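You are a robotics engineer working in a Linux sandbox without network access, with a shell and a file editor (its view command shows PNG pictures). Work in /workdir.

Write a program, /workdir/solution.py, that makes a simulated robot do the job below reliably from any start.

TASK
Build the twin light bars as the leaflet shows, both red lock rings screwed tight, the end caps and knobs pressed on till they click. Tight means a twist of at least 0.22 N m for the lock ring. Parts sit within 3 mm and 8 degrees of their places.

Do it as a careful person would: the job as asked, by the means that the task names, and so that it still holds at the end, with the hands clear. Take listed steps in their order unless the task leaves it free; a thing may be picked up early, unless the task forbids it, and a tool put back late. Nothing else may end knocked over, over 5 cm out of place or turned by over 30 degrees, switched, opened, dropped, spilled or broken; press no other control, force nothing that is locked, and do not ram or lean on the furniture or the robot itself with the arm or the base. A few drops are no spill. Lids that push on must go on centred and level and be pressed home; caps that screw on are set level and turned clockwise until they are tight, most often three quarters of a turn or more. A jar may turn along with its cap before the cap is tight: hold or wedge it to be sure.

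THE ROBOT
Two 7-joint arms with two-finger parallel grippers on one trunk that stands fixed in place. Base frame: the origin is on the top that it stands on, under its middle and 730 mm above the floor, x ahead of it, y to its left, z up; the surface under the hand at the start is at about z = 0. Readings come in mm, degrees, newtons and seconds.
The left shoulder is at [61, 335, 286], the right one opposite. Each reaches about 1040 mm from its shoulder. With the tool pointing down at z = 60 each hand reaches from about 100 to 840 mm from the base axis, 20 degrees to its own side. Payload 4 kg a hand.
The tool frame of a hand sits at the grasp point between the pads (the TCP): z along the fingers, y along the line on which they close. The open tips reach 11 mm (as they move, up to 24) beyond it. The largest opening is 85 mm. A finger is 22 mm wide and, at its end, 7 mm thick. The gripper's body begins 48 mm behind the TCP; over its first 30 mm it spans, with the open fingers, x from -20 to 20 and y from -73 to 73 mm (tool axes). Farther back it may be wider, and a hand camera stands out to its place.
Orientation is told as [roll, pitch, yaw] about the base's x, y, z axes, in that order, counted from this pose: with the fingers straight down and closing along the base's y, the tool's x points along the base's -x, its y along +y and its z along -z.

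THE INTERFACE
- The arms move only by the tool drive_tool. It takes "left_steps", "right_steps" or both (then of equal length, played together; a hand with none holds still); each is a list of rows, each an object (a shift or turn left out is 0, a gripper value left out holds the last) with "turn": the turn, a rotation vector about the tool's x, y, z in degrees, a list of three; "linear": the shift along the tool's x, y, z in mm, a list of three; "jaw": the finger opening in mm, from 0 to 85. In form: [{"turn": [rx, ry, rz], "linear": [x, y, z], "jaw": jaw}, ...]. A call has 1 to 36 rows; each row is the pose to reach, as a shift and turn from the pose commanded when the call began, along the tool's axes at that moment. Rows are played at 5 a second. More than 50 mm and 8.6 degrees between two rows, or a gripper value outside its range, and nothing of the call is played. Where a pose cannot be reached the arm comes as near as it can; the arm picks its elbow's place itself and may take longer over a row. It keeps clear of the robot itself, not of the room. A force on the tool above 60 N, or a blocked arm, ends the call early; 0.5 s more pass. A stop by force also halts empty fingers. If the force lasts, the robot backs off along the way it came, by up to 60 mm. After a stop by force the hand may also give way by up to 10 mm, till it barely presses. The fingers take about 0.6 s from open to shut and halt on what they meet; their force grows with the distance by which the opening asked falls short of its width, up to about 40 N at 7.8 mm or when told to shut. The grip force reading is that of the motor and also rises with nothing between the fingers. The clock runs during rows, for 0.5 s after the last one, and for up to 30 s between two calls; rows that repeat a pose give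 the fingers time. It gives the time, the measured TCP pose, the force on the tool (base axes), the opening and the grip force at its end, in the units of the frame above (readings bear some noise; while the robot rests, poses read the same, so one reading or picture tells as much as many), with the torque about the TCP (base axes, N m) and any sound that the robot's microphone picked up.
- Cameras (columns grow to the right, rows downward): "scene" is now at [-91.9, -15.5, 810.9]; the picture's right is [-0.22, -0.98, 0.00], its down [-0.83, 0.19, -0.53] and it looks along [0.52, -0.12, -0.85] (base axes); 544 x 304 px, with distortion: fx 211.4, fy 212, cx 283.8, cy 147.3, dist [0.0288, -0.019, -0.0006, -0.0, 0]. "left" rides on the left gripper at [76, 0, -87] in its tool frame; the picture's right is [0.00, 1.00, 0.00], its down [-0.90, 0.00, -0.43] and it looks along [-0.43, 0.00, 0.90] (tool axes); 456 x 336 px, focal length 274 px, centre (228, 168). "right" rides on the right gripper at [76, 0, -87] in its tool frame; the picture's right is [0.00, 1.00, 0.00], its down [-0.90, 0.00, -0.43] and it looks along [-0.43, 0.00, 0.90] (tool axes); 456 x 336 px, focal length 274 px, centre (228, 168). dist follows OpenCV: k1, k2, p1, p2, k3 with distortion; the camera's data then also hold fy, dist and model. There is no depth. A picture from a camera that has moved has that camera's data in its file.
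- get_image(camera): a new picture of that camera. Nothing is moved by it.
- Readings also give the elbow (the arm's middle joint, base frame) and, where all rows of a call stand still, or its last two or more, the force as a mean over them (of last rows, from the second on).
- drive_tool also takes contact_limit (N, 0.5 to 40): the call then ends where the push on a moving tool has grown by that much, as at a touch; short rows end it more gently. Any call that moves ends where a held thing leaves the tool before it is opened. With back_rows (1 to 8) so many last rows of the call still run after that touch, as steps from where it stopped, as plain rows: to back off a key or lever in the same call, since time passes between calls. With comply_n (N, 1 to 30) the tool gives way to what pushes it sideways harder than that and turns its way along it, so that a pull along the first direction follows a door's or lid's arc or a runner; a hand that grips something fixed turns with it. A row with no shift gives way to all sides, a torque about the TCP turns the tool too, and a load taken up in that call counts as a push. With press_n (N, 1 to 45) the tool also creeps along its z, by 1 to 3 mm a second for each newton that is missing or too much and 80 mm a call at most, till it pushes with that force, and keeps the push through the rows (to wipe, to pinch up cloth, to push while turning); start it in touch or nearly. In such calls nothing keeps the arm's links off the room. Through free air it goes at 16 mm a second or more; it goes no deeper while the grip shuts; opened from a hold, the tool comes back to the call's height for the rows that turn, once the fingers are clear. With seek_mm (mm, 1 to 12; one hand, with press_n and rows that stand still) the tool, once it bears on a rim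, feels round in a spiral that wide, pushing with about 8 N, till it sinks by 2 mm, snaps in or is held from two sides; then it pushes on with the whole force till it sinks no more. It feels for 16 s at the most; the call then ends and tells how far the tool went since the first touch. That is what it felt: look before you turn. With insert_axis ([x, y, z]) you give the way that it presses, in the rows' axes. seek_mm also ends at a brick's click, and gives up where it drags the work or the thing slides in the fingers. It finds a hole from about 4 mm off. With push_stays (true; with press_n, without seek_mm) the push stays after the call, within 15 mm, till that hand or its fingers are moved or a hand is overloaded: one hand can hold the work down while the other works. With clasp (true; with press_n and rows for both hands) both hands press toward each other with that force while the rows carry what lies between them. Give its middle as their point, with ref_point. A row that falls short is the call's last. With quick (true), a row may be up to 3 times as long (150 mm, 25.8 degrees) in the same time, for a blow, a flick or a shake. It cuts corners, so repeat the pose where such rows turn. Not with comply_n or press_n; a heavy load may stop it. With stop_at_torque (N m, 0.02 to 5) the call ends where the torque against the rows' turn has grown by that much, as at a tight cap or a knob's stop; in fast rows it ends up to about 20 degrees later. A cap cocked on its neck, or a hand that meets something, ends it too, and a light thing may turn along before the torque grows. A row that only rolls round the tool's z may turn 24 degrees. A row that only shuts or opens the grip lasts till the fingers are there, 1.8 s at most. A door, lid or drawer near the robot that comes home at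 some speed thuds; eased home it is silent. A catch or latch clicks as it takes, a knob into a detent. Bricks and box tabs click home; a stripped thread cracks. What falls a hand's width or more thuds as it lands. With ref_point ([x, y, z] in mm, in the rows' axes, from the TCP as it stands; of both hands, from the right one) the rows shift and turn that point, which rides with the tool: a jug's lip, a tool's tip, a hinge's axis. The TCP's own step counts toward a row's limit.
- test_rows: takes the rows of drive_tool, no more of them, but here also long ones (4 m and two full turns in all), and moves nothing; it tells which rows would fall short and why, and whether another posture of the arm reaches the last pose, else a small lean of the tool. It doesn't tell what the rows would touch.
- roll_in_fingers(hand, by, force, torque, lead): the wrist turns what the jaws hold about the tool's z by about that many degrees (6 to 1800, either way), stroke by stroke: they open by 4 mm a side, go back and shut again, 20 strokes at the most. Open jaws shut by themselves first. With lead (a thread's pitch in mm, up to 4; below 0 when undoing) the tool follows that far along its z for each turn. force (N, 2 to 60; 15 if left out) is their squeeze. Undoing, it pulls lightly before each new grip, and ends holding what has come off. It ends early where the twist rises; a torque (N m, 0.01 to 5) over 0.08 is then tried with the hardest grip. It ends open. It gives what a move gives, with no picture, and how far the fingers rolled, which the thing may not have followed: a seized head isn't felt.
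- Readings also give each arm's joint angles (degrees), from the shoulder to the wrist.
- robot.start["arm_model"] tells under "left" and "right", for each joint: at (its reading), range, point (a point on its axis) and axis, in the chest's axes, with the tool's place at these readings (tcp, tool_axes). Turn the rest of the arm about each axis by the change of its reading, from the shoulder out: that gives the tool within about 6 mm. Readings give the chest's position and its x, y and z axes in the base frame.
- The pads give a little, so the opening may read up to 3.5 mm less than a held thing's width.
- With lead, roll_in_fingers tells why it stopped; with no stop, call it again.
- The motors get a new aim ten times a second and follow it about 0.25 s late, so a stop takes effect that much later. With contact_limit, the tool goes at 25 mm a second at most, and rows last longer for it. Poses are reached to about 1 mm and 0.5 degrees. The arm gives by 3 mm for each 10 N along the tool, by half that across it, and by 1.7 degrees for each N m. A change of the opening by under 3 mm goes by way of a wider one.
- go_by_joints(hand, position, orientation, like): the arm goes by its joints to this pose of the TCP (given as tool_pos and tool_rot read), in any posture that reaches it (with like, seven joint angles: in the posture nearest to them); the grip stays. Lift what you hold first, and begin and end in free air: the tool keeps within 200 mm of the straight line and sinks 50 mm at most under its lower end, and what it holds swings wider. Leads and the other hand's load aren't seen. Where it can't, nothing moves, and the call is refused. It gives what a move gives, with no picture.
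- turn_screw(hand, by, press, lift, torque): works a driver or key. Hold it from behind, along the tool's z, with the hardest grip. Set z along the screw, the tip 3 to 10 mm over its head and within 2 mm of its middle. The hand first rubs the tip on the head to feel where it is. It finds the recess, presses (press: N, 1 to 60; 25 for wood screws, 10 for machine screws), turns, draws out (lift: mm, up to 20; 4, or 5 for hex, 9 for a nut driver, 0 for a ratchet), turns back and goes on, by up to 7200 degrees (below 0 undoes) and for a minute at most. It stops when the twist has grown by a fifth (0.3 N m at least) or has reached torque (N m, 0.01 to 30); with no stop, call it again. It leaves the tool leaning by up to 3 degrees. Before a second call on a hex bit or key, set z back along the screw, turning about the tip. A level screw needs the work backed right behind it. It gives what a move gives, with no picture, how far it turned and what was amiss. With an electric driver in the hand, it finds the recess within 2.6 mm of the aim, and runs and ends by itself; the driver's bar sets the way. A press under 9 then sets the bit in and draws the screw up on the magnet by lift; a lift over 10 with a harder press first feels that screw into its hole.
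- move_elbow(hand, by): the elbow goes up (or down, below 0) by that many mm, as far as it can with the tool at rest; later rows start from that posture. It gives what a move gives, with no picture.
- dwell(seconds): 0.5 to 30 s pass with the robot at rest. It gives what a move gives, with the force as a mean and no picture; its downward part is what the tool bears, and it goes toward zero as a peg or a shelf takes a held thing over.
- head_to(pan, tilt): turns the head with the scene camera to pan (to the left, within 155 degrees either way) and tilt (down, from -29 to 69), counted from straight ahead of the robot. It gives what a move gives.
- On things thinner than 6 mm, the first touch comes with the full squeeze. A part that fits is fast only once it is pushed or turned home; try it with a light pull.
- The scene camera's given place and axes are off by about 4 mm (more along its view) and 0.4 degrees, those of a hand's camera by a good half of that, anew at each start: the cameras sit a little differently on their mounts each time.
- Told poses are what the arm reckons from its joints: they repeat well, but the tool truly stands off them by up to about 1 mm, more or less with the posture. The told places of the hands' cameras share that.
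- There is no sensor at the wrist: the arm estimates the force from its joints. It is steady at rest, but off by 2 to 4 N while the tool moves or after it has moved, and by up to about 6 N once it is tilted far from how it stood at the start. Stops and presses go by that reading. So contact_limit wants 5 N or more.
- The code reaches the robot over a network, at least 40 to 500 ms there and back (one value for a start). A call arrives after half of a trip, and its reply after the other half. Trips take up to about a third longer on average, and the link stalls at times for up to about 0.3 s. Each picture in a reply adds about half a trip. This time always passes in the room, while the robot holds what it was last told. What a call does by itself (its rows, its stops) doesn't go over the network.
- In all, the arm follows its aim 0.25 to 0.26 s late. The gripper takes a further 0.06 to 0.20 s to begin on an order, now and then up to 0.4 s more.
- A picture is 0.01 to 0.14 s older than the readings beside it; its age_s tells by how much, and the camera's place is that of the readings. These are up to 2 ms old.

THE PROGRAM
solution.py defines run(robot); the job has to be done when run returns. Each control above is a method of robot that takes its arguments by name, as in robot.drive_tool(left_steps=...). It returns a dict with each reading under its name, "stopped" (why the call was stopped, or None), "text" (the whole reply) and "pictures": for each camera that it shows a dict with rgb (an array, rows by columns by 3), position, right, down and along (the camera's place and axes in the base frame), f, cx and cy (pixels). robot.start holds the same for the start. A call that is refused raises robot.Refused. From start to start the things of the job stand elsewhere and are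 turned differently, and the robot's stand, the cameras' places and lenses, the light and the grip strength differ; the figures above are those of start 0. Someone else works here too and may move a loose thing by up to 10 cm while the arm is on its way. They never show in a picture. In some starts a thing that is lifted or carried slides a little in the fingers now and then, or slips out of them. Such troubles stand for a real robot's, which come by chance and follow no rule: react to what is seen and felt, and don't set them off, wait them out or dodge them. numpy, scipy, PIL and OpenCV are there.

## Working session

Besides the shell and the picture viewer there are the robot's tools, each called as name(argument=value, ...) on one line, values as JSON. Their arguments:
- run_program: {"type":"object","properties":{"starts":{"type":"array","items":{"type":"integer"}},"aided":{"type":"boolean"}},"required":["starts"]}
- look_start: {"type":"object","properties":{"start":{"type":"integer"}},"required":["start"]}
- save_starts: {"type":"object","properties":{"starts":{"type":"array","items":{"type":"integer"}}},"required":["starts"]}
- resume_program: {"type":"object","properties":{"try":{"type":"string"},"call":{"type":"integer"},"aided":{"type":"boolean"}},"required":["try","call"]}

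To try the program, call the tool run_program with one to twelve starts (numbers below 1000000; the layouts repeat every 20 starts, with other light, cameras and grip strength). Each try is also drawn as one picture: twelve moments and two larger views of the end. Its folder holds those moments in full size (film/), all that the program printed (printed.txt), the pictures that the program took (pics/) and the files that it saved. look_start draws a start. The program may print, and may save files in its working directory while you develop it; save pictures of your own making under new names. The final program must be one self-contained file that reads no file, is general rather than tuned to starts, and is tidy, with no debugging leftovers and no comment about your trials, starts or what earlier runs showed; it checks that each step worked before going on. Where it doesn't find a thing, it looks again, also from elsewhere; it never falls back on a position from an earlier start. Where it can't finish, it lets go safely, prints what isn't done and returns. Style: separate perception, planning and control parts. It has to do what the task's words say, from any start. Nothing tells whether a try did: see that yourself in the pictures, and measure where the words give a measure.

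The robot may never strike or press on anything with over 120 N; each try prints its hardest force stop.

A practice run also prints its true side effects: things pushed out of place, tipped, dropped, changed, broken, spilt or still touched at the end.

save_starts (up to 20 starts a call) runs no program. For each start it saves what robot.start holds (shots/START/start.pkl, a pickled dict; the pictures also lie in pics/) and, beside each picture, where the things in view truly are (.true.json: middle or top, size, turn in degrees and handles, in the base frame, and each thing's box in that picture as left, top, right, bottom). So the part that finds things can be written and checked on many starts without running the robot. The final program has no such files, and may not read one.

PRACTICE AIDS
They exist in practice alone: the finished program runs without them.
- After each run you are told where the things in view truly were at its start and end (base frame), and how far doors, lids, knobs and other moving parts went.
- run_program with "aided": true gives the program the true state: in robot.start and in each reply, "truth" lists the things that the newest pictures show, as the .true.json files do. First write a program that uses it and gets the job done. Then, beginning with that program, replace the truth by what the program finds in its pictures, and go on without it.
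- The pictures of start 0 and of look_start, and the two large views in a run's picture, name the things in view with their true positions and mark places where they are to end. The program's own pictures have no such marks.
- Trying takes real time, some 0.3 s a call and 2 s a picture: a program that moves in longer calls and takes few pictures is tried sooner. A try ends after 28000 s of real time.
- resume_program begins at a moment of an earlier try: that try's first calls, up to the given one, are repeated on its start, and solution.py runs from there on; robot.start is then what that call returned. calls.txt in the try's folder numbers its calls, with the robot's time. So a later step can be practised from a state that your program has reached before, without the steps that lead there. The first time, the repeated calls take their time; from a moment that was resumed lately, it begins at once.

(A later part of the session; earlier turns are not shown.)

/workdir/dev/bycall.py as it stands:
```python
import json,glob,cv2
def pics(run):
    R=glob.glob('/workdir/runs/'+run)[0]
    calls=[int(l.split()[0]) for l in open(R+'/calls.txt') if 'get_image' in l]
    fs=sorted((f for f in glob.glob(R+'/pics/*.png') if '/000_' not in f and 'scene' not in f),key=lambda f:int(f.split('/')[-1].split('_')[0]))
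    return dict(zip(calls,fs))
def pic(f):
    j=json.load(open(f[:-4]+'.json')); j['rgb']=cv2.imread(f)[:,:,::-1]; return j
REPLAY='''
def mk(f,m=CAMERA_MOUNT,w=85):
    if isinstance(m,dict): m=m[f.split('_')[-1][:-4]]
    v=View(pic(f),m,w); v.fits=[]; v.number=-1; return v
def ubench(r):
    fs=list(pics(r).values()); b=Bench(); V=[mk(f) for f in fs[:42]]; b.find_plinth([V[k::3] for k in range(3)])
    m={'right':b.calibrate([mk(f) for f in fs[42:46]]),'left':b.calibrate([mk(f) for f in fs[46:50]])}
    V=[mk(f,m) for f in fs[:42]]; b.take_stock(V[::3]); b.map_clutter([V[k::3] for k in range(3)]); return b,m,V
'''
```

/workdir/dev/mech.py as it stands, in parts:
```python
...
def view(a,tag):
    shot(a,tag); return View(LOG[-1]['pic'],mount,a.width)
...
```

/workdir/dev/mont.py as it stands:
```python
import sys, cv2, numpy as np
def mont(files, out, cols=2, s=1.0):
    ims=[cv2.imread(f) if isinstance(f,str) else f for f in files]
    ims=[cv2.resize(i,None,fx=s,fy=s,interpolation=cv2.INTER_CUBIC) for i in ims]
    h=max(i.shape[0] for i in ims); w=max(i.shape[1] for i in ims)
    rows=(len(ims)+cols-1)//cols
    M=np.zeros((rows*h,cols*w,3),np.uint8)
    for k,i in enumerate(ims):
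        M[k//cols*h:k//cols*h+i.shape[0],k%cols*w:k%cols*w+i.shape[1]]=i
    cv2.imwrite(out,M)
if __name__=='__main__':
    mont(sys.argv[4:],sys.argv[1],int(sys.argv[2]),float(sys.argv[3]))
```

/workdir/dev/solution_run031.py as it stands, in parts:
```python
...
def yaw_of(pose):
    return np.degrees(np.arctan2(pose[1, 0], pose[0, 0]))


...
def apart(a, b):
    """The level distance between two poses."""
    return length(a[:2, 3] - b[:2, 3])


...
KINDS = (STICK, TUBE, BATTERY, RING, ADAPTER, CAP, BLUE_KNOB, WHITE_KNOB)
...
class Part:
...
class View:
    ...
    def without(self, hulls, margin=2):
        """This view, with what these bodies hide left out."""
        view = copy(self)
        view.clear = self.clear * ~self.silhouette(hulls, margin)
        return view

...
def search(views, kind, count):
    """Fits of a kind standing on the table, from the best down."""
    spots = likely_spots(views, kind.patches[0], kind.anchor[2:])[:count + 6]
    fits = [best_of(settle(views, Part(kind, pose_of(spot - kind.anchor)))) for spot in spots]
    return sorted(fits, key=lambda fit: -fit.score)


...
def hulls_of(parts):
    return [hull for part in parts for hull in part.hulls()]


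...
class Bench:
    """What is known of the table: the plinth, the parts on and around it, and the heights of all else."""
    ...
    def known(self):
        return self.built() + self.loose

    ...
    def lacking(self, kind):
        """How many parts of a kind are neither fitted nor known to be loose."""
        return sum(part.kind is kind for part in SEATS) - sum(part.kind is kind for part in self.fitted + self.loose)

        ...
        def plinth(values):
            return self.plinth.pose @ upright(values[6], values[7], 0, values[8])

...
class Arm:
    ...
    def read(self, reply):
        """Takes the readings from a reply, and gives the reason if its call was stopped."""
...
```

```bash
cd /workdir && sed -n 1000,1370p solution.py
```

```text
def straightened(tool, elbow):
    """The tool swung about the wrist, part of the way toward the forearm's line and never lower."""
    forearm = wrist_of(tool) - elbow
    swung = turned_about(wrist_of(tool), 45 * np.cross(tool[:3, 2], forearm / length(forearm))) @ tool
    return raised(swung, max(tool[2, 3] - swung[2, 3], 0))


class Posture:
    """An arm with its elbow up and its tool at a pose."""

    def __init__(self, side, tool):
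        self.wrist = wrist_of(tool)
        line = self.wrist - shoulder_of(side)
        self.span = length(line)
        line /= self.span
        level = length(line[:2])
        ahead = np.array([line[0], line[1], 0]) / level
        self.bearing = np.degrees(np.arccos(ahead[0]))
        self.out = SIDES[side] * np.array([-ahead[1], ahead[0], 0])
        self.up = (0, 0, level) - line[2] * ahead
        span = min(max(self.span, 150), 730)
        along = (UPPER_ARM ** 2 - FOREARM ** 2 + span ** 2) / (2 * span)
        upper_arm = along * line + np.sqrt(UPPER_ARM ** 2 - along ** 2) * self.up
        self.elbow = shoulder_of(side) + upper_arm
        self.lead = upper_arm @ ahead  # near zero, the shoulder may flip over
        forearm = (self.wrist - self.elbow) / length(self.wrist - self.elbow)
        in_tool = forearm @ tool[:3, :3]
        inward = forearm[2] * ahead - (0, 0, forearm @ ahead)
        self.bend, self.roll, self.twist = np.degrees(np.arctan2(
            (length(in_tool[:2]), -SIDES[side] * in_tool[1], tool[:3, 2] @ self.out),
            (in_tool[2], in_tool[0], tool[:3, 2] @ inward)))

    def swivel(self, elbow):
        """The angle by which an elbow has swung outward from the raised one."""
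        return np.degrees(np.arctan2((elbow - self.wrist) @ self.out, (elbow - self.wrist) @ self.up))

    def strain(self):
        """A cost for how near the arm is to its limits; infinite beyond them."""
        used = np.array([(self.span - 660) / 60, (300 - self.span) / 45, (90 - self.lead) / 130, (self.bend - 98) / 16,
                         (20 - self.bend) / 21, (abs(self.roll) - 120) / 48, (abs(self.twist) - 90) / 50,
                         (self.bearing - 95) / 30]).clip(0)
        return 2 * used @ used + self.span / 1000 + abs(self.roll) / 500 if used.max() < 1 else np.inf

    def forearm_points(self):
        return (np.linspace(self.wrist, self.elbow, 8)[:, None] + dots(45, -25)).reshape(-1, 3)


def lean_and_yaw(tool):
    """Splits a tool's orientation into a turn about the vertical and a lean after it."""
    axis = np.cross(tool[:3, 2], (0, 0, 1))
    lean = axis / (length(axis) + 1e-12) * lean_of(tool @ DOWN)
    return lean, yaw_of(pose_of(turn=-lean) @ tool @ DOWN)


def line_between(start, goal, stride, full_turns=0):
    """Poses from start to goal, at most a stride and a row's turn apart."""
    (lean, yaw), (end_lean, end_yaw) = lean_and_yaw(start), lean_and_yaw(goal)
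    shift, turn = goal[:3, 3] - start[:3, 3], wrapped(end_yaw - yaw) + 360 * full_turns
    count = int(max(length(shift) / stride, (abs(turn) + length(end_lean - lean)) / 8.3)) + 1
    return [pose_of(start[:3, 3] + share * shift, lean + share * (end_lean - lean))
            @ upright(yaw=yaw + share * turn) @ DOWN for share in np.arange(1, count + 1) / count]


def route_between(side, start, goal):
    """A way to the goal that keeps the wrist off its stops and goes round the arm's own column."""
    def end_roll(poses):
        return abs(np.unwrap([Posture(side, pose).roll for pose in poses], period=360)[-1])

    def radial(pose):
        return (wrist_of(pose) - shoulder_of(side)) * (1, 1, 0)

    least = min(length(radial(start)), length(radial(goal)), 380)
    routes = [[start] + [shifted(pose, radial(pose) * max(least / length(radial(pose)) - 1, 0))
                         for pose in line_between(start, goal, 32, turns)] for turns in (0, 1, -1)]
    return min(routes, key=lambda route: end_roll(route) + len(route))


class Terrain:
    """The heights of all obstacles, grown by a series of margins."""
    MARGINS = (-5, -2.5, 0, 2.5, 5, 7.5, 10, 15)
    COSTS = np.array([np.inf, 100, 42, 18, 8, 3.5, 1.5, 0.5])
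    OVER_ALL_PARTS = DECK + STICK.height + 8

    def __init__(self, clutter, parts):
        self.heights = np.maximum(heights_of(parts), clutter)
        self.layers = np.dstack([(cv2.dilate if margin > 0 else cv2.erode)(self.heights, disc(abs(margin))) + margin
                                 for margin in self.MARGINS])

    def overlaps(self, points):
        return self.layers[tuple(cells_of(points).T)] - points[:, 2:]

    def crowding(self, points):
        """A cost for how near these points come to an obstacle or to the robot's own columns."""
        room = length(points[::5, None, :2] - COLUMNS).min() - COLUMN_RADIUS
        return self.COSTS[(self.overlaps(points) > 0).any(0) | np.less(room, self.MARGINS)].max(initial=0)

    def blocks(self, points):
        return (self.heights[tuple(cells_of(points).T)] > points[:, 2]).any()

    def way(self, side, start, goal, openings, load=None):
        """Poses that take a hand and its load to the goal in an arch over everything.

        An empty hand stays higher than any part could stand, as parts may have been moved.
        """
        points = np.vstack([hand_points(round(opening)) for opening in openings] + ([load.points] if load else []))
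        floor = 15 if load or apart(start, goal) < 30 else self.OVER_ALL_PARTS
        route = route_between(side, start, goal)
        bodies = [carry(pose, points) for pose in route]
        lifts = [max(self.overlaps(body)[:, -1].max(), floor - body[:, 2].min()) for body in bodies]
        needed = ndimage.maximum_filter1d([pose[2, 3] + lift for pose, lift in zip(route, lifts)], 5)
        arch = np.minimum(np.maximum.accumulate(needed), np.maximum.accumulate(needed[::-1])[::-1])
        corners = [start] + [raised(pose, max(height - pose[2, 3], 0)) for pose, height in zip(route, arch)] + [goal]
        legs = [line_between(a, b, 34 if apart(a, b) > 0.1 else 20) for a, b in zip(corners, corners[1:])]
        return sum(legs, [])


LOOK_HEIGHT, HOVER_GAP, HOVER_BACK = 50, 20, 25
PICK_SLACK, TIGHT_SLACK = 16, 8
MOST_LEAN, TIP_GAP = 62, 1.5
DETOUR_COST, RETRY_COST = 15, 30


def grip_on(kind, yaw=0, tilt=0):
    """The usual grip of an upright part, with the pads as deep at any tilt of the tool."""
    pinch = tip_reach(kind.width) - 4
    lowest = 4 * np.cos(np.radians(tilt)) + 11 * abs(np.sin(np.radians(tilt)))
    tool = tool_pose(0, 0, kind.grip_height - pinch - 4 + lowest, yaw, tilt) @ pose_of((0, 0, -pinch))
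    return Load(kind, inverse(tool), kind.width)


@lru_cache
def all_grips(kind):
    """Every way to hold a part (across its axis, by its ends or aslant), each with a cost for how slight it is."""
    pinches = [(0, tool_pose(0, 0, z, yaw, tilt), width) for z, yaw, width in kind.holds for tilt in range(0, 360, 15)]
    by_ends = product([0], (90, -90), range(0, kind.symmetry or 1, 90))
    aslant = product([DETOUR_COST], (30, -30, 60, -60), (60, 90, 120))
    for cost, turn, tilt in (*by_ends, *aslant):
        tool = pose_of(kind.middle, (turn, 0, 0)) @ tool_pose(0, 0, 0, 0, tilt)
        pinches.append((cost, tool, 2 * np.abs(carry(inverse(tool), kind.shape.corners)[:, 1]).max()))
    grips = [(0, grip_on(kind))]
    for (cost, tool, width), aside, depth in product(pinches, (0, 4, -4), (3, 8)):
        held = inverse(tool @ pose_of((aside, 0, depth - tip_reach(width))))
        if width < WIDE_OPEN - 5 and carry(held, kind.shape.corners)[:, 2].min() > -45:
            grips.append((cost + (10 - depth) / 2 + abs(aside) / 8 + width / 30, Load(kind, held, width)))
    return grips


@lru_cache
def spins(step):
    """The turns about z by all multiples of a step."""
    return np.array([upright(yaw=yaw) for yaw in range(0, 360, step)])


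def alike(kind, pose):
    """The poses that are the same to a part as this one."""
    return pose @ spins(kind.symmetry or 10)


def handy(tool):
    """Whether a tool points more or less down, closes more or less on the level and has its camera off the table."""
    return -tool[2, 2] > np.cos(np.radians(MOST_LEAN)) and abs(tool[2, 1]) < 0.3 and tool[2] @ CAMERA_MOUNT[:, 3] > 35


def tip_height(tool, opening):
    return carry(tool, finger_hulls(opening)[:2])[..., 2].min()


def ways_down(load):
    """The ways to set a load on the table at the origin, as (cost, its pose), from the cheapest up.

    A squat part may be let go with a slight lean, from which it settles on its base.
    """
    turns = [(0, (0, 0, 0))] + [(2 * DETOUR_COST, turn) for turn in 90 * np.vstack([np.eye(3)[:2], -np.eye(3)[:2]])]
    if load.kind.height <= 30:
        turns += [(4, turn / 5) for _, turn in turns[1:]]
    if load.kind is TUBE:
        turns.append((0, (0, 180, 0)))
    ways = []
    for cost, turn in turns:
        pose = pose_of(turn=turn) @ pose_of(-load.kind.middle)
        pose = raised(pose, -carry(pose, load.kind.shape.corners)[:, 2].min())
        tool = pose @ inverse(load.pose)
        fall = max(TIP_GAP - tip_height(tool, load.width), 0)
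        if handy(tool) and fall < 200 / load.kind.height:
            ways.append((cost + fall + lean_of(tool @ DOWN) / 8, raised(pose, fall)))
    return sorted(ways, key=lambda way: way[0])


def ways_up(part):
    """The ways to take a part as it lies, as (least cost with setting it down, grip, tool poses, their costs)."""
    kind, ways = part.kind, []
    poses = part.pose @ spins(kind.symmetry if kind.symmetry and part.stands or kind is BATTERY else 15)
    for slightness, load in all_grips(kind):
        tools = poses @ inverse(load.pose)
        grasps = [tool for tool in tools if handy(tool) and tip_height(tool, load.width) > TIP_GAP]
        costs = [slightness + lean_of(tool @ DOWN) / 8 + 10 * abs(tool[2, 1]) for tool in grasps]
        downs = ways_down(load) if grasps else []
        if downs:
            ways.append((min(costs) + downs[0][0], load, grasps, costs))
    return sorted(ways, key=lambda way: way[0])


@dataclass
class Move:
    """A way to take a part to a goal: the arm, how it holds the part, and the tool's pose at both ends."""
    cost: float = np.inf
    side: str = None
    load: Load = None
    release: np.ndarray = None
    grasp: np.ndarray = None
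    part: Part = None
    opening: float = 0  # of the fingers as they come down around the part
    seat: Part = None  # none where the goal is a free spot on the table


class Planner:
    """Chooses parts, arms and grips that are in reach and keep the hand clear."""

    def __init__(self, bench):
        self.bench = bench
        self.tried = []  # (side, tool pose) that the present step has used without getting done

    def terrain(self, without=None):
        return Terrain(self.bench.clutter, [part for part in self.bench.known() if part is not without])

    def terrain_at(self, seat):
        """The obstacles around a seat, without what stands on it or under it."""
        bench = self.bench
        beside = [other.placed(bench.plinth.pose) for other in bench.fitted if other not in bench.below(seat)]
        return Terrain(bench.clutter, beside + bench.loose)

    def effort(self, side, tool, terrain, rise):
        """A cost for an arm to come down to a tool pose, to see what it does there and to rise again."""
        posture = Posture(side, tool)
        if terrain.blocks(posture.forearm_points()):
            return np.inf
        tries = sum(side == other_side and length((tool - other)[:3, 3]) < 60 and angle_between(tool, other) < 25
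                    for other_side, other in self.tried)
        strain = max(posture.strain(), Posture(side, raised(tool, rise)).strain())
        return strain + RETRY_COST * tries + DETOUR_COST * terrain.blocks(carry(tool, SIGHT_LINES))

    def easiest(self, side, tools, terrain, opening, rise=LOOK_HEIGHT, surcharges=0):
        """The cost and the index of the easiest of these poses for an arm to come down to."""
        efforts = np.array([self.effort(side, tool, terrain, rise) for tool in tools]) + surcharges
        best = np.inf, 0
        for index in np.argsort(efforts):
            if efforts[index] < best[0]:
                best = min(best, (efforts[index] + terrain.crowding(carry(tools[index], hand_points(opening))), index))
        return best

    # ---- Moves

    def to_seat(self, seat):
        """The cheapest move of a standing part to this seat."""
        kind, goal, best = seat.kind, self.bench.plinth.pose @ seat.pose, Move()
        terrains = {part: self.terrain(without=part) for part in self.bench.loose if part.kind is kind and part.stands}
        at_seat, rise, opening = self.terrain_at(seat), kind.entry + HOVER_GAP, kind.width + PICK_SLACK
        yaws = range(0, 90, 15) if kind is ADAPTER else (0,)
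        for tilt, yaw, side in product((0, 10, -10, 20, -20, 30, -30, 40, -40), yaws, SIDES):
            if abs(tilt) / 4 + 1 > best.cost:
                break
            load = grip_on(kind, yaw, tilt)
            releases = alike(kind, goal) @ inverse(load.pose)
            placing, release = self.easiest(side, releases, at_seat, kind.width + TIGHT_SLACK, rise)
            for part, terrain in terrains.items():
                grasps = alike(kind, part.pose) @ inverse(load.pose)
                picking, grasp = self.easiest(side, grasps, terrain, opening, max(goal[2, 3] + rise, 130))
                cost = picking + placing + abs(tilt) / 4 + apart(part.pose, goal) / 200
                if cost < best.cost:
                    best = Move(cost, side, load, releases[release], grasps[grasp], part, opening, seat)
        return best

    def free_spots(self, terrain):
        """A few places in the work area with the most room around them, each with a cost."""
        room = CELL * ndimage.distance_transform_edt(terrain.heights < 0)
        costs = (80 - room).clip(0) / 10 + length((GRID - (330, 0)) / (100, 200))
        costs[self.bench.work_area == 0] = np.inf
        spots = []
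        for _ in range(5):
            cell = np.unravel_index(costs.argmin(), costs.shape)
            spots.append((costs[cell], GRID[cell]))
            costs[length(GRID - GRID[cell]) < 90] = np.inf
        return [(cost - spots[0][0], spot) for cost, spot in spots if cost < np.inf]

    def righting_cost(self, goal, terrain):
        """A cost for taking up a part that lies like this with a leaning tool, so as to stand it up."""
        heading = np.degrees(np.arctan2(goal[1, 2], goal[0, 2]))
        tools = [tool_pose(*goal[:2, 3], 28, heading + turn, tilt) for turn, tilt in ((0, 45), (180, -45))]
        return min(self.easiest(side, tools, terrain, 40)[0] for side in SIDES)

    def landing(self, side, load, terrain, spots, limit=np.inf):
        """The cheapest way under a limit for an arm to set its load down on one of the spots."""
        best = Move(limit)
        for (way_cost, rest), (spot_cost, spot) in product(ways_down(load), spots):
            if way_cost + spot_cost + 1 > best.cost:
                continue
            goals = upright(*spot) @ spins(30) @ rest
            surcharges = [way_cost + spot_cost + terrain.crowding(Part(load.kind, goal).points)
                          + (self.righting_cost(goal, terrain) if abs(rest[2, 2]) < 0.5 else 0) for goal in goals]
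            releases = goals @ inverse(load.pose)
            cost, index = self.easiest(side, releases, terrain, load.width + PICK_SLACK, 130, surcharges)
            if cost < best.cost:
                best = Move(cost, side, load, releases[index])
        return best

    def put_down(self, side, load):
        terrain = self.terrain()
        return self.landing(side, load, terrain, self.free_spots(terrain))

    def set_aside(self, part):
        """The cheapest move of a part to a free spot: upright, or else so that the next move can right it."""
        terrain = self.terrain(without=part)
        spots, best = self.free_spots(terrain), Move()
        for (least, load, grasps, costs), side in product(ways_up(part), SIDES):
            if least + 3 > best.cost:
                break
            opening = min(load.width + TIGHT_SLACK + 2, WIDE_OPEN)
            picking, grasp = self.easiest(side, grasps, terrain, opening, 130, costs)
            move = self.landing(side, load, terrain, spots, best.cost - picking - 1) if picking < np.inf else Move()
            if move.side:
                best = replace(move, cost=picking + move.cost, grasp=grasps[grasp], part=part, opening=opening)
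        return best

    def first_aside(self, parts):
        """The move that sets aside the first of these parts that can be taken."""
        return next((move for move in map(self.set_aside, parts) if move.side), Move())

    def next_move(self, seat):
        """The move that serves this seat best. Fallen parts are stood up first, and parts in the way are set aside."""
        loose = self.bench.loose
        wanted = [part for part in loose if part.kind is seat.kind]
        move = self.first_aside(sorted((part for part in loose if not part.stands), key=lambda part: -part.middle[2]))
        if move.side:
            return move
        move = self.to_seat(seat)
        for detour in map(self.set_aside, wanted) if move.cost > 3 * DETOUR_COST else ():
            move = min(move, replace(detour, cost=detour.cost + 2 * DETOUR_COST), key=lambda move: move.cost)
        if move.side or not wanted:
            return move
        gaps = {part: min(length(part.middle - other.middle) for other in wanted) for part in loose}
        return self.first_aside(sorted((part for part in loose if 0 < gaps[part] < 130), key=gaps.get))

    # ---- Places to look and to work from

    def close_lookouts(self, spot):
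        """An arm, and tool poses from which its camera sees a spot from near by and from all sides."""
        terrain = self.terrain()
        floor = DECK + 30 + max(kind.height * (self.bench.lacking(kind) > 0) for kind in KINDS)
        plans = {side: [] for side in SIDES}
        for quarter in range(0, 360, 90):
            tools, costs = [], []
            for turn, (slant, tilt), distance in product((0, -30, 30), ((35, 0), (35, -20), (15, 0), (15, 20)),
                                                         (180, 220, 280, 360, 440)):
                tool = tool_pose(0, 0, 0, quarter + turn, tilt)
                eye = carry(tool_pose(*spot, quarter + turn, -slant), (0, 0, -distance))
                tools.append(shifted(tool, eye - (tool @ CAMERA_MOUNT)[:3, 3]))
                hidden = terrain.blocks(np.linspace(spot, eye, 60)[8:])
                costs.append(distance / 50 + abs(turn) / 60 - slant / 20 + 8 * hidden + 99 * (tools[-1][2, 3] < floor))
            for side in SIDES:
                cost, index = self.easiest(side, tools, terrain, WIDE_OPEN, 20, costs)
                if cost < 20:
                    plans[side].append((cost - 20, tools[index]))
        side = min(plans, key=lambda side: sum(cost for cost, _ in plans[side]))
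        return side, sorted((tool for _, tool in plans[side]), key=lambda tool: Posture(side, tool).roll)

    def over_seat(self, seat, near_side):
        """An arm and its easiest grasp from straight above on a part that is on its seat."""
        tools = alike(seat.kind, self.bench.plinth.pose @ seat.pose) @ inverse(grip_on(seat.kind).pose)
        terrain, opening = self.terrain_at(seat), seat.kind.width + TIGHT_SLACK
```

```bash
cd /workdir && sed -n 1370,1870p solution.py
```

```text
        terrain, opening = self.terrain_at(seat), seat.kind.width + TIGHT_SLACK
        _, index, side = min((*self.easiest(side, tools, terrain, opening, surcharges=3 * (side != near_side)), side)
                             for side in SIDES)
        return side, tools[index]


# =============================================================================
# Control
# =============================================================================


class Setback(Exception):
    """A step did not go as planned."""


class Hindered(Setback):
    """An arm has not got to a pose."""


class OutOfReach(Hindered):
    """An arm cannot get to a pose from its present posture."""


class Arm:
    """One arm with its gripper and its camera."""

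    def __init__(self, robot, side, sounds):
        self.robot, self.side, self.sounds = robot, side, sounds
        self.mount = CAMERA_MOUNT
        self.load = None
        self.read(robot.start)
        self.aim = self.pose

    def read(self, reply):
        """Takes the readings from a reply, and gives the reason if its call was stopped."""
        def reading(name):
            return np.array(reply[f"{self.side}_{name}"], float)

        turn = Rotation.from_euler("xyz", reading("tool_rot"), degrees=True).as_rotvec(degrees=True)
        self.pose = pose_of(reading("tool_pos"), turn) @ DOWN
        self.opening, self.joints, self.elbow = float(reading("width")), reading("joint angles"), reading("elbow")
        self.sounds += [line[6:].strip() for line in reply["text"].splitlines() if line.startswith("heard:")]
        return reply["stopped"]

    def holds_load(self):
        return self.load is not None and self.opening > self.load.width - 4

    def rows(self, poses, **more):
        steps = [inverse(self.aim) @ pose for pose in poses]
        return {f"{self.side}_steps": [{"linear": step[:3, 3].tolist(), "turn": turn_of(step).tolist(), **more}
                                       for step in steps]}

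    def can_follow(self, *legs):
        """Whether the arm can go through these lists of poses, as far as that can be tested."""
        skip = sum(map(len, legs)) // 30 + 1
        try:
            reply = self.robot.test_rows(**self.rows([pose for leg in legs for pose in leg[::-skip][::-1]]))
        except self.robot.Refused:
            return True
        return "fall short" not in reply["text"]

    def drive(self, poses, jaw=None, **options):
        """Plays the poses as rows, and gives the reason if that was stopped."""
        for first in range(0, len(poses), 36):
            batch = poses[first:first + 36]
            rows = self.rows(batch) if jaw is None else self.rows(batch, jaw=float(min(jaw, WIDE_OPEN)))
            reply = self.robot.drive_tool(**rows, **options)
            stopped = self.read(reply)
            short = length((self.pose - batch[-1])[:3, 3]) > 8 or angle_between(self.pose, batch[-1]) > 3
            self.aim = self.pose if stopped or short else batch[-1]
            if self.load and (not self.holds_load() or "left the tool" in str(stopped)):
                raise Setback(f"the {self.load.kind.name} slipped out of the fingers")
            if stopped:
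                return stopped
            if short and "out of reach" in reply["text"]:
                raise OutOfReach(f"the {self.side} arm fell short")
            if short:
                raise Hindered(f"the {self.side} arm was held back")
        return None

    def move(self, poses, jaw=None, **options):
        """Plays the poses and comes to rest; any stop is a setback."""
        easing = line_between(([self.aim] + poses)[-2], poses[-1], 7)
        stopped = self.drive(poses[:-1] + easing + poses[-1:], jaw, **options)
        if stopped:
            raise Hindered(stopped)

    def slide(self, goal, stride=15, **options):
        """Goes straight to a pose."""
        self.move(line_between(self.aim, goal, stride), **options)

    def rise(self, height):
        """Goes straight up, as far as the arm reaches."""
        with suppress(OutOfReach):
            self.slide(raised(self.aim, height))

    def travel(self, goal, terrain, jaw=None):
        """Goes over all obstacles to the goal."""
        openings = {self.opening, self.opening if jaw is None else jaw}
        self.move(terrain.way(self.side, self.aim, goal, openings, self.load), jaw)

    def awkward(self):
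        """Whether the shoulder, the elbow or the wrist has drifted toward its limits."""
        swivel = Posture(self.side, self.pose).swivel(self.elbow)
        return self.joints[[1, 5]].min() < 6 or np.abs(self.joints[[0, 2, 4]]).max() > 135 or not -45 < swivel < 65

    def unwind(self, pose):
        """Goes by the joints into the usual posture, with the tool pointing down at this pose.

        Where the tool would swing too wide on that way, the wrist is straightened first.
        """
        for _ in range(3):
            with suppress(self.robot.Refused):
                self.read(self.robot.go_by_joints(hand=self.side, position=pose[:3, 3].tolist(),
                                                  orientation=[0, 0, float(yaw_of(pose @ DOWN))], like=PARKED_JOINTS))
                self.aim = self.pose
                return
            with suppress(OutOfReach):
                self.slide(straightened(self.aim, self.elbow), 30)

    def push(self, goal, stride, force):
        """Goes toward a pose till something pushes back with this force."""
        with suppress(OutOfReach):
            self.drive(line_between(self.aim, goal, stride), contact_limit=force)

    def roll(self, torque):
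        """Screws on what is between the fingers for a while, and gives the reason if that was stopped."""
        reply = self.robot.roll_in_fingers(hand=self.side, by=1500, force=25, torque=torque, lead=THREAD_LEAD)
        stopped = self.read(reply)
        self.aim = self.pose
        return stopped

    def set_jaw(self, opening):
        self.drive([self.aim], opening)

    def let_go(self, slack):
        opening, self.load = self.load.width + slack, None
        self.set_jaw(opening)

    def look(self):
        """Takes a picture; it also tells the tool's pose more finely than the readings do."""
        reply = self.robot.get_image(camera=self.side)
        view = View(reply["pictures"][self.side], self.mount, self.opening)
        self.aim = view.tool
        return view


class Builder:
    """Does the job step by step, with one arm at a time."""
    TRIES = 20

    def __init__(self, robot):
        self.robot = robot
        self.sounds = []
        self.arms = {side: Arm(robot, side, self.sounds) for side in SIDES}
        self.arm = self.arms["left"]
        self.bench = Bench()
        self.planner = Planner(self.bench)
        self.first_rounds, self.rounds = [], 0
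        self.way_back = Move()  # returns the load to where it was taken from

    # ---- Getting about

    def go(self, goal, jaw=None):
        """Takes the working hand to a pose; where its arm meets a limit, once more from the usual posture."""
        terrain = self.planner.terrain()
        try:
            with suppress(OutOfReach):
                self.arm.travel(goal, terrain, jaw)
                return
            self.park(self.arm)
            self.arm.travel(goal, terrain, jaw)
        except Hindered:
            self.planner.tried.append((self.arm.side, goal))
            raise

    def park(self, arm):
        """Takes an arm out of the way and into its usual posture."""
        goal = raised(own_side(arm.side, *PARKED), arm.load.kind.height if arm.load else 0)
        if apart(arm.aim, goal) > 10:
            try:
                arm.travel(goal, self.planner.terrain())
            except OutOfReach:
                arm.rise(max(goal[2, 3] - arm.aim[2, 3], 0))
        if np.abs(arm.joints - PARKED_JOINTS).max() > 30 or arm.awkward() or apart(arm.aim, goal) > 10:
            arm.unwind(goal)

    def use(self, side):
        """Makes this arm the working one, in a good posture and with the other one out of its way."""
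        for other in SIDES.keys() - {side}:
            self.park(self.arms[other])
        self.arm = self.arms[side]
        if self.arm.awkward():
            self.park(self.arm)

    # ---- Looking around

    def look_from(self, tool):
        """A picture from a pose, or from as near to it as the arm comes."""
        with suppress(OutOfReach):
            self.go(tool, WIDE_OPEN)
        return self.arm.look()

    def look_around(self, steps):
        """Rounds of pictures of the whole table: one round for each step aside from the lookouts."""
        rounds = [[] for _ in steps]
        for side in SIDES:
            self.use(side)
            for (x, y, *rest), (views, (dx, dy)) in product(LOOKOUTS, zip(rounds, steps)):
                views.append(self.look_from(own_side(side, x + dx, y + dy, *rest)))
        return rounds

    def calibrate(self, side):
        """Finds a camera's true place on its hand by looking at the plinth from several sides."""
        self.use(side)
        x, y = self.bench.plinth.pose[:2, 3]
        tools = [tool_pose(x - 20, y, z, SIDES[side] * yaw) for yaw, z in ((0, 190), (90, 160), (180, 140), (250, 170))]
        mount = self.bench.calibrate([self.look_from(tool) for tool in tools])
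        if mount is None:
            raise Setback("the plinth is not seen clearly")
        self.arm.mount = mount

    def get_bearings(self):
        """Finds the plinth, the cameras' places, the parts and the obstacles; from other places at each try."""
        self.use("right")
        steps = np.add(STEREO_STEPS, (-15 * (self.rounds % 3), 20 * (self.rounds % 2)))
        self.rounds += 1
        rounds = self.look_around(steps)
        if not self.bench.find_plinth(rounds):
            raise Setback("the plinth is not found")
        for side in reversed(SIDES):
            self.calibrate(side)
        for views in rounds:
            for view, (side, _) in zip(views, product(SIDES, LOOKOUTS)):
                view.pose = view.tool @ self.arms[side].mount
        self.bench.take_stock(rounds[0])
        for view in sum(rounds, []):
            view.cache.clear()
        self.bench.map_clutter(rounds)
        self.first_rounds = list(zip(steps, rounds))
        return True

    def inspect(self, kind, spot):
        """Looks closely for a missing part around a spot, and tells whether it is there."""
        side, tools = self.planner.close_lookouts(spot)
        self.use(side)
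        return len(tools) > 1 and self.bench.identify([self.look_from(tool) for tool in tools], kind, spot)

    def take_stock(self, seat):
        """Checks all parts' places, and searches for the parts that are missing; from other places each time."""
        step, first_views = self.first_rounds[self.rounds % len(self.first_rounds)]
        self.rounds += 1
        views, = self.look_around([step])
        self.bench.review(views)
        if seat in self.bench.fitted or self.bench.lacking(seat.kind):
            self.come_over(seat)
        for kind in KINDS:
            for spot in self.bench.suspects(views, first_views, kind) if self.bench.lacking(kind) else ():
                if self.bench.lacking(kind):
                    self.inspect(kind, spot)

    # ---- Picking up and putting down

    def locate(self, part, least=1.0):
        """Looks at a loose part and brings its pose up to date; it is a setback if it has gone."""
        if self.bench.locate(self.arm.look(), part) < least:
            self.bench.forget(part)
            raise Setback(f"the {part.kind.name} is not where it was")

    def rehearse(self, move):
        """Whether the working arm can make the whole move from its present posture."""
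        above, terrain = raised(move.grasp, LOOK_HEIGHT), self.planner.terrain(without=move.part)
        return self.arm.can_follow(terrain.way(move.side, self.arm.aim, above, [move.opening]), [move.grasp],
                                   terrain.way(move.side, move.grasp, move.release, [move.load.width], move.load))

    def approach(self, seat):
        """Brings an open hand over the next part to move, and gives the move as a close look bears it out."""
        for _ in range(10):
            move = self.planner.next_move(seat)
            if move.side is None:
                raise Setback(f"no {seat.kind.name} is found within reach")
            self.use(move.side)
            self.planner.tried.append((move.side, move.grasp))
            if not self.rehearse(move):
                self.planner.tried.append((move.side, move.release))
                self.park(self.arm)
                continue
            planned = copy(move.part)
            self.go(raised(move.grasp, LOOK_HEIGHT), move.opening)
            self.locate(move.part)
            if length(move.part.middle - planned.middle) < 5 and angle_between(move.part.pose, planned.pose) < 12:
                return replace(move, grasp=move.part.pose @ inverse(planned.pose) @ move.grasp)
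            self.planner.tried.pop()
        raise Setback(f"no way is found to take the {seat.kind.name}")

    def pick(self, move):
        """Comes down around the part, notes how it sits between the fingers, and grips it."""
        arm, part, load = self.arm, move.part, copy(move.load)
        arm.slide(raised(move.grasp, LOOK_HEIGHT - 5))
        arm.slide(move.grasp, 5, contact_limit=12)
        self.locate(part, least=0.3)
        seen = inverse(arm.aim) @ part.pose
        offset = (seen - load.pose)[:3, 3]
        if part.stands and length(offset) > 5:
            raise Setback(f"the {part.kind.name} has moved")
        load.pose = shifted(load.pose, offset * (1, 0, 1))
        if part.kind is ADAPTER:
            load.pose = load.pose @ upright(yaw=wrapped(yaw_of(inverse(load.pose) @ seen), 90))
        self.bench.forget(part)
        arm.set_jaw(0)
        if move.seat is None and arm.opening > 10:
            load.width = min(load.width, arm.opening)  # a part that is pinched aslant may turn
        if not -3.6 < arm.opening - load.width < 2:
            arm.set_jaw(move.opening)
            raise Setback(f"the {part.kind.name} is not properly in the fingers")
        arm.load, self.way_back = load, replace(move, release=move.grasp)

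    def put_down(self, move):
        """Sets the load gently on the table, and looks how it has come to rest."""
        arm, goal = self.arm, Part(move.load.kind, move.release @ move.load.pose)
        self.go(raised(move.release, 2 * HOVER_GAP))
        doubt = 0.5 if follow_load(arm.look(), arm.load) else 1.5 * HOVER_GAP
        release = goal.pose @ inverse(arm.load.pose)
        arm.slide(raised(release, doubt + 8), 6)
        arm.push(raised(release, -doubt), 1.5, 6)
        arm.let_go(PICK_SLACK)
        self.bench.forget(goal)
        arm.rise(Terrain.OVER_ALL_PARTS - tip_height(arm.aim, move.load.width))
        return self.inspect(goal.kind, goal.middle)

    # ---- Fitting

    def watch_load(self):
        """A picture with the load in it; it is a setback if the load has slid."""
        view = self.arm.look()
        if not follow_load(view, self.arm.load):
            raise Setback(f"the {self.arm.load.kind.name} has slid in the fingers")
        return view

    def line_up(self, move):
        """Brings the load just over its seat, and gives the tool's pose with the load seated."""
        def seated(place):
            tools = alike(kind, place) @ inverse(self.arm.load.pose)
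            return min(tools, key=lambda tool: angle_between(move.release, tool))

        kind = move.seat.kind
        goal = seated(self.bench.plinth.pose @ move.seat.pose)
        self.go(shifted(raised(goal, kind.entry + HOVER_GAP), goal[:3, 0] * (-HOVER_BACK, -HOVER_BACK, 0)))
        view = self.watch_load()
        place = self.bench.sight(view.without(self.arm.load.placed(view.tool).hulls()), move.seat)
        if place is None:
            raise Setback(f"the seat of the {kind.name} is not seen")
        self.arm.slide(raised(seated(place), kind.entry + HOVER_GAP - 4))
        self.arm.slide(raised(seated(place), kind.entry + 5), 4, contact_limit=12)
        self.watch_load()
        return seated(place)

    def clicked(self):
        """Whether a catch has been heard to take in this step, and not to let go since."""
        heard = " ".join(self.sounds)
        return heard.rfind("snap") > heard.rfind("pop")

    def push_home(self, kind, goal):
        """Lowers the load onto its seat, and tells whether it has gone in."""
        landing = raised(goal, THREAD_LENGTH if kind is RING else 0)
        for force in (8, 14) if kind.clicks else (8,):
            self.arm.push(raised(landing, -12), 2.8 if kind is TUBE else 1.5, force)
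            gap = self.arm.pose[2, 3] - landing[2, 3]
            if self.clicked() or gap > kind.entry - 4:
                break
        return self.clicked() or -5 < gap < (SEATED if kind is RING else 2.5)

    def insert(self, move):
        """Puts the load on its seat; where it catches on the way in, tries again a little to the side."""
        arm, kind = self.arm, move.seat.kind
        for x, y, yaw in ((0, 0, 0), (0, 0, 0), (0.9, 0, 4), (-0.9, 0, -4), (0, 0.9, -4), (0, -0.9, 4)):
            goal = self.line_up(move) @ arm.load.pose @ upright(x, y, 0, yaw) @ inverse(arm.load.pose)
            arm.slide(raised(goal, kind.entry + 3))
            if self.push_home(kind, goal):
                break
        else:
            raise Setback(f"the {kind.name} does not go onto its seat")
        arm.let_go(TIGHT_SLACK)
        self.bench.fitted.append(move.seat)
        arm.rise(LOOK_HEIGHT)

    def come_over(self, seat):
        """Looks at a seat from straight above, and gives the tool's pose for the usual grip on the part there."""
        side, tool = self.planner.over_seat(seat, self.arm.side)
        self.use(side)
        self.go(raised(tool, LOOK_HEIGHT), seat.kind.width + TIGHT_SLACK)
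        view, before = self.arm.look(), self.bench.plinth.pose
        self.bench.follow_plinth(view.without(seat.placed(before).hulls(), 6))
        self.bench.check_seat(view, seat)
        return self.bench.plinth.pose @ inverse(before) @ tool

    def press(self, seat, tool):
        """Presses a knob or a cap home with the shut fingertips."""
        on_top = raised(tool, seat.kind.height + tip_reach(0) - seat.kind.grip_height)
        self.arm.set_jaw(0)
        self.arm.slide(raised(on_top, seat.kind.entry + 3), 6)
        for force in (10, 20):
            if not self.clicked():
                self.arm.push(raised(on_top, -12), 1.5, force)
        home = self.clicked() or self.arm.pose[2, 3] < on_top[2, 3] + 1
        self.arm.rise(LOOK_HEIGHT - seat.kind.height)
        self.arm.set_jaw(seat.kind.width + TIGHT_SLACK)
        if not home:
            raise Setback(f"the {seat.kind.name} does not click home")

    def tighten(self, tool):
        """Screws a lock ring down till it takes well over the twist asked for."""
        self.arm.slide(raised(tool, THREAD_LENGTH - 1), 5, contact_limit=12)
        for _ in range(4):
            stopped = self.arm.roll(1.6 * TIGHT_TWIST)
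            if stopped or self.arm.pose[2, 3] < tool[2, 3] - SEATED:
                break
        self.arm.rise(LOOK_HEIGHT)
        if "torque asked for" not in str(stopped):
            raise Setback("the lock ring has not come tight")

    def make_fast(self, seat):
        """Makes sure that a part is on its seat, and screws or presses it home if it is of that sort."""
        tool = self.come_over(seat)
        if seat not in self.bench.fitted:
            raise Setback(f"the {seat.kind.name} is not on its seat")
        self.planner.tried.append((self.arm.side, tool))
        if seat.kind is RING:
            self.tighten(tool)
        elif seat.kind.clicks:
            self.press(seat, tool)

    def advance(self, seat):
        """Makes the next move toward filling a seat, and tells whether its part is fitted and fast."""
        fast = False
        if seat not in self.bench.fitted:
            move = self.approach(seat)
            self.pick(move)
            if move.seat is None:
                if not self.put_down(move):
                    raise Setback(f"the {move.part.kind.name} has not stayed where it was put")
                return False
            self.insert(move)
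            fast = self.clicked() if seat.kind.clicks else seat.kind is not RING
        if not fast:
            self.make_fast(seat)
        if self.bench.check_seat(self.arm.look(), seat) > SEATED:
            raise Setback(f"the {seat.kind.name} is not down on its seat")
        return True

    # ---- The whole job

    def free_hand(self):
        """Sets down what the working hand holds, or lifts the empty hand clear."""
        arm = self.arm
        if arm.holds_load():
            move = self.planner.put_down(arm.side, arm.load)
            self.put_down(move if move.side else self.way_back)
        else:
            if arm.load:
                self.bench.forget(arm.load.placed(arm.pose))
                arm.let_go(TIGHT_SLACK)
            arm.rise(np.clip(340 - arm.aim[2, 3], 0, 2 * LOOK_HEIGHT))

    def persist(self, step, recover=None):
        """Repeats a step till it tells that it is done; after a setback, frees the hand and recovers first."""
        troubled = False
        self.planner.tried.clear()
        self.sounds.clear()
        for _ in range(self.TRIES):
            try:
                if troubled:
                    self.free_hand()
                if troubled and recover:
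                    recover()
                troubled = False
                if step():
                    return True
            except (Setback, self.robot.Refused) as setback:
                print(f"Setback: {setback}.")
                troubled = True
        return False

    def withdraw(self):
        self.free_hand()
        self.park(self.arm)
        return True

    def build(self):
        """Does the job as far as it can, and gives the seats that are left."""
        left = list(SEATS)
        if self.persist(self.get_bearings):
            while left and self.persist(partial(self.advance, left[0]), partial(self.take_stock, left[0])):
                left.pop(0)
        self.persist(self.withdraw)
        return left


def run(robot):
    left = Builder(robot).build()
    print(f"Not done: {', '.join(seat.kind.name for seat in left)}." if left else "The twin light bars are built.")
```

```bash
cd /workdir/dev && cat tools.py | head -80; cat > t411.py <<'E'
exec(open('/workdir/dev/env.py').read())
from bycall import *
exec(REPLAY)
b,m,V=ubench('031_start411')
print(b.plinth.pose[:3,3],yaw_of(b.plinth.pose))
for p in b.loose: print(p.kind.name,np.round(p.pose[:3,3],1),round(yaw_of(p.pose),1))
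views=V[::3]
b2=Bench(); b2.plinth=b.plinth; b2.loose=[]
for kind in KINDS:
    fits=search([view.without(hulls_of(b2.known()),1) for view in views],kind,b2.lacking(kind))
    print(kind.name,kind.clarity)
    for fit in fits[:7]:
        if fit.pose is None: continue
        print('   ',np.round(fit.pose[:2,3]),round(yaw_of(fit.pose)),'score %.2f sup %.2f col %.2f n %d'%(fit.score,fit.support,fit.colour,fit.count))
        alone = all(apart(fit.pose, part.pose) > 18 for part in b2.loose)
        if b2.lacking(kind) and fit.score > kind.clarity and alone: b2.loose.append(Part(kind,fit.pose))
E
python t411.py
```

```text
import sys,pickle,glob; sys.path.insert(0,'/workdir/dev')
from mont import mont
import numpy as np, cv2
np.set_printoptions(precision=2,suppress=True,linewidth=170)
def overlay(view,items,s=5,size=None,g=0.65,label=None,centre=None):
    """items: (shape, pose)"""
    P=[view.outline(sh,np.linalg.inv(view.pose)@po)[1] for sh,po in items]
    A=np.vstack(P) if P else np.zeros((0,2))
    im=view.rgb
    if size is None: x0=y0=0; h,w=im.shape[:2]
    else:
        w,h=size; c=((A.min(0)+A.max(0))/2 if centre is None else np.array(centre)); c=np.clip(c,0,im.shape[1::-1]); x0,y0=int(c[0]-w/2),int(c[1]-h/2)
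    im=np.pad(im,((400,400),(400,400),(0,0)))[400+y0:400+y0+h,400+x0:400+x0+w,::-1]
    im=cv2.resize((255*(im/255.)**g).astype('u1'),None,fx=s,fy=s,interpolation=cv2.INTER_CUBIC)
    for p in A:
        q=(p-[x0,y0]+.5)*s-.5
        if np.abs(q).max()<1e4: cv2.circle(im,(int(round(q[0])),int(round(q[1]))),1 if s>2 else 0,(0,255,0),-1)
    if label: cv2.putText(im,label,(3,14),0,0.5,(0,255,255),1)
    return im
def load(run):
    run=glob.glob(f'/workdir/runs/{int(run):03d}_*')[0] if str(run).isdigit() else run
    L=pickle.load(open(run+'/log.pkl','rb'))
    fs=[f for f in glob.glob(run+'/pics/*.png') if '/000_' not in f and 'scene' not in f]
    fs.sort(key=lambda f:int(f.split('/')[-1].split('_')[0]))
    for l,f in zip(L,fs): l['file']=f
    return L
def mkview(View,l,mount=None):
    p=dict(l['pic']); p['rgb']=cv2.imread(l['file'])[:,:,::-1]
    v=View(p,l['mount'] if mount is None else mount,l['width']); v.fits=[]; v.number=-1
    return v
NAMES={'battery pack':'battery','white knob':'white knob','blue knob':'blue knob','foot adapter':'adapter','lock ring':'ring','light stick':'stick','diffuser tube':'tube','end cap':'cap','light bar plinth':'plinth'}
def truths(L):
    T=[]
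    for l in L:
        for t in l['truth'] or []:
            if not any(u['name']==t['name'] and np.linalg.norm(np.subtract(u['centre'],t['centre']))<5 for u in T): T.append(t)
    return T
[344.98  60.88   0.  ] -89.75515268096392
light stick [ 263.7 -260.     0. ] -14.8
light stick [ 385.2 -257.5    0. ] -47.5
light stick [431.3 104.2   0. ] -31.9
diffuser tube [ 154.2 -173.2    0. ] 0.0
diffuser tube [ 462.6 -120.4    0. ] 0.0
lock ring [231.8 -93.1   0. ] 0.0
lock ring [466.7 185.9   0. ] 0.0
foot adapter [ 398.6 -160.8    0. ] -6.4
end cap [465.9 -40.4   0. ] 0.0
end cap [ 345.3 -151.1    0. ] 0.0
light stick 0.36
    [ 264. -260.] -15 score 0.65 sup 0.74 col 0.78 n 802
    [ 385. -258.] -48 score 0.58 sup 0.64 col 0.81 n 1008
    [431. 104.] -32 score 0.42 sup 0.55 col 0.59 n 811
    [123. 191.] 16 score 0.34 sup 0.43 col 0.60 n 490
    [589. -68.] -14 score 0.15 sup 0.24 col 0.39 n 1158
    [ 203. -591.] -22 score 0.08 sup 0.37 col 0.05 n 205
    [ 636. -575.] 2 score 0.02 sup 0.10 col 0.06 n 298
diffuser tube 0.45
    [ 154. -173.] 0 score 0.64 sup 0.71 col 0.81 n 393
    [ 463. -120.] 0 score 0.62 sup 0.69 col 0.79 n 601
    [-28. -18.] 0 score 0.07 sup 0.16 col 0.23 n 224
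    [-15.  -5.] 0 score 0.06 sup 0.12 col 0.23 n 255
    [325. 304.] 0 score 0.04 sup 0.07 col 0.26 n 635
    [562.  21.] 0 score 0.02 sup 0.11 col 0.05 n 738
    [329. 263.] 0 score 0.02 sup 0.07 col 0.10 n 635
battery pack 0.55
    [ 394. -621.] 1 score 0.10 sup 0.40 col 0.06 n 227
    [ 267. -614.] 11 score 0.08 sup 0.31 col 0.07 n 382
    [ 350. -620.] -3 score 0.08 sup 0.29 col 0.08 n 129
    [435. 276.] -13 score 0.06 sup 0.13 col 0.21 n 572
    [270. 581.] 4 score 0.01 sup 0.15 col 0.01 n 400
    [494. 452.] 8 score 0.01 sup 0.15 col 0.01 n 476
    [270. 518.] 13 score 0.00 sup 0.14 col 0.00 n 354
lock ring 0.48
    [232. -93.] 0 score 0.63 sup 0.80 col 0.64 n 834
    [467. 186.] 0 score 0.52 sup 0.74 col 0.50 n 1101
    [406. 502.] 0 score 0.12 sup 0.30 col 0.16 n 636
    [751. 113.] 0 score 0.02 sup 0.15 col 0.02 n 1067
    [736. 256.] 0 score 0.01 sup 0.10 col 0.02 n 1272
foot adapter 0.4
    [ 399. -161.] -6 score 0.60 sup 0.62 col 0.93 n 704
    [490. 437.] 62 score 0.24 sup 0.28 col 0.73 n 650
    [546.  34.] -26 score 0.19 sup 0.27 col 0.50 n 880
    [275. 573.] -1 score 0.17 sup 0.19 col 0.77 n 401
    [275. 525.] 4 score 0.17 sup 0.21 col 0.60 n 402
    [581. -72.] -18 score 0.16 sup 0.28 col 0.32 n 851
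    [412. 285.] -9 score 0.13 sup 0.17 col 0.66 n 690
end cap 0.55
    [466. -40.] 0 score 0.83 sup 0.84 col 0.99 n 208
    [ 345. -151.] 0 score 0.80 sup 0.83 col 0.93 n 245
    [122. 191.] 0 score 0.39 sup 0.59 col 0.44 n 156
    [-8. -1.] 0 score 0.29 sup 0.32 col 0.80 n 120
    [573. -89.] 0 score 0.22 sup 0.28 col 0.59 n 260
    [ 552. -619.] 0 score 0.19 sup 0.30 col 0.39 n 172
    [ 751. -582.] 0 score 0.12 sup 0.16 col 0.58 n 180
blue knob 0.58
    [482.  85.] 0 score 0.41 sup 0.84 col 0.24 n 219
    [334. 607.] 0 score 0.33 sup 0.59 col 0.31 n 54
    [563. -55.] 0 score 0.03 sup 0.18 col 0.03 n 364
white knob 0.48
    [-35.  47.] 0 score 0.40 sup 0.41 col 0.95 n 54
    [ 698. -624.] 0 score 0.30 sup 0.31 col 0.90 n 89
    [-35. -48.] 0 score 0.29 sup 0.30 col 0.91 n 101
    [ 535. -638.] 0 score 0.27 sup 0.28 col 0.99 n 205
    [15. 24.] 0 score 0.15 sup 0.21 col 0.54 n 108
    [  66. -409.] 0 score 0.15 sup 0.17 col 0.72 n 143
    [ 697. -422.] 0 score 0.13 sup 0.19 col 0.52 n 162
```

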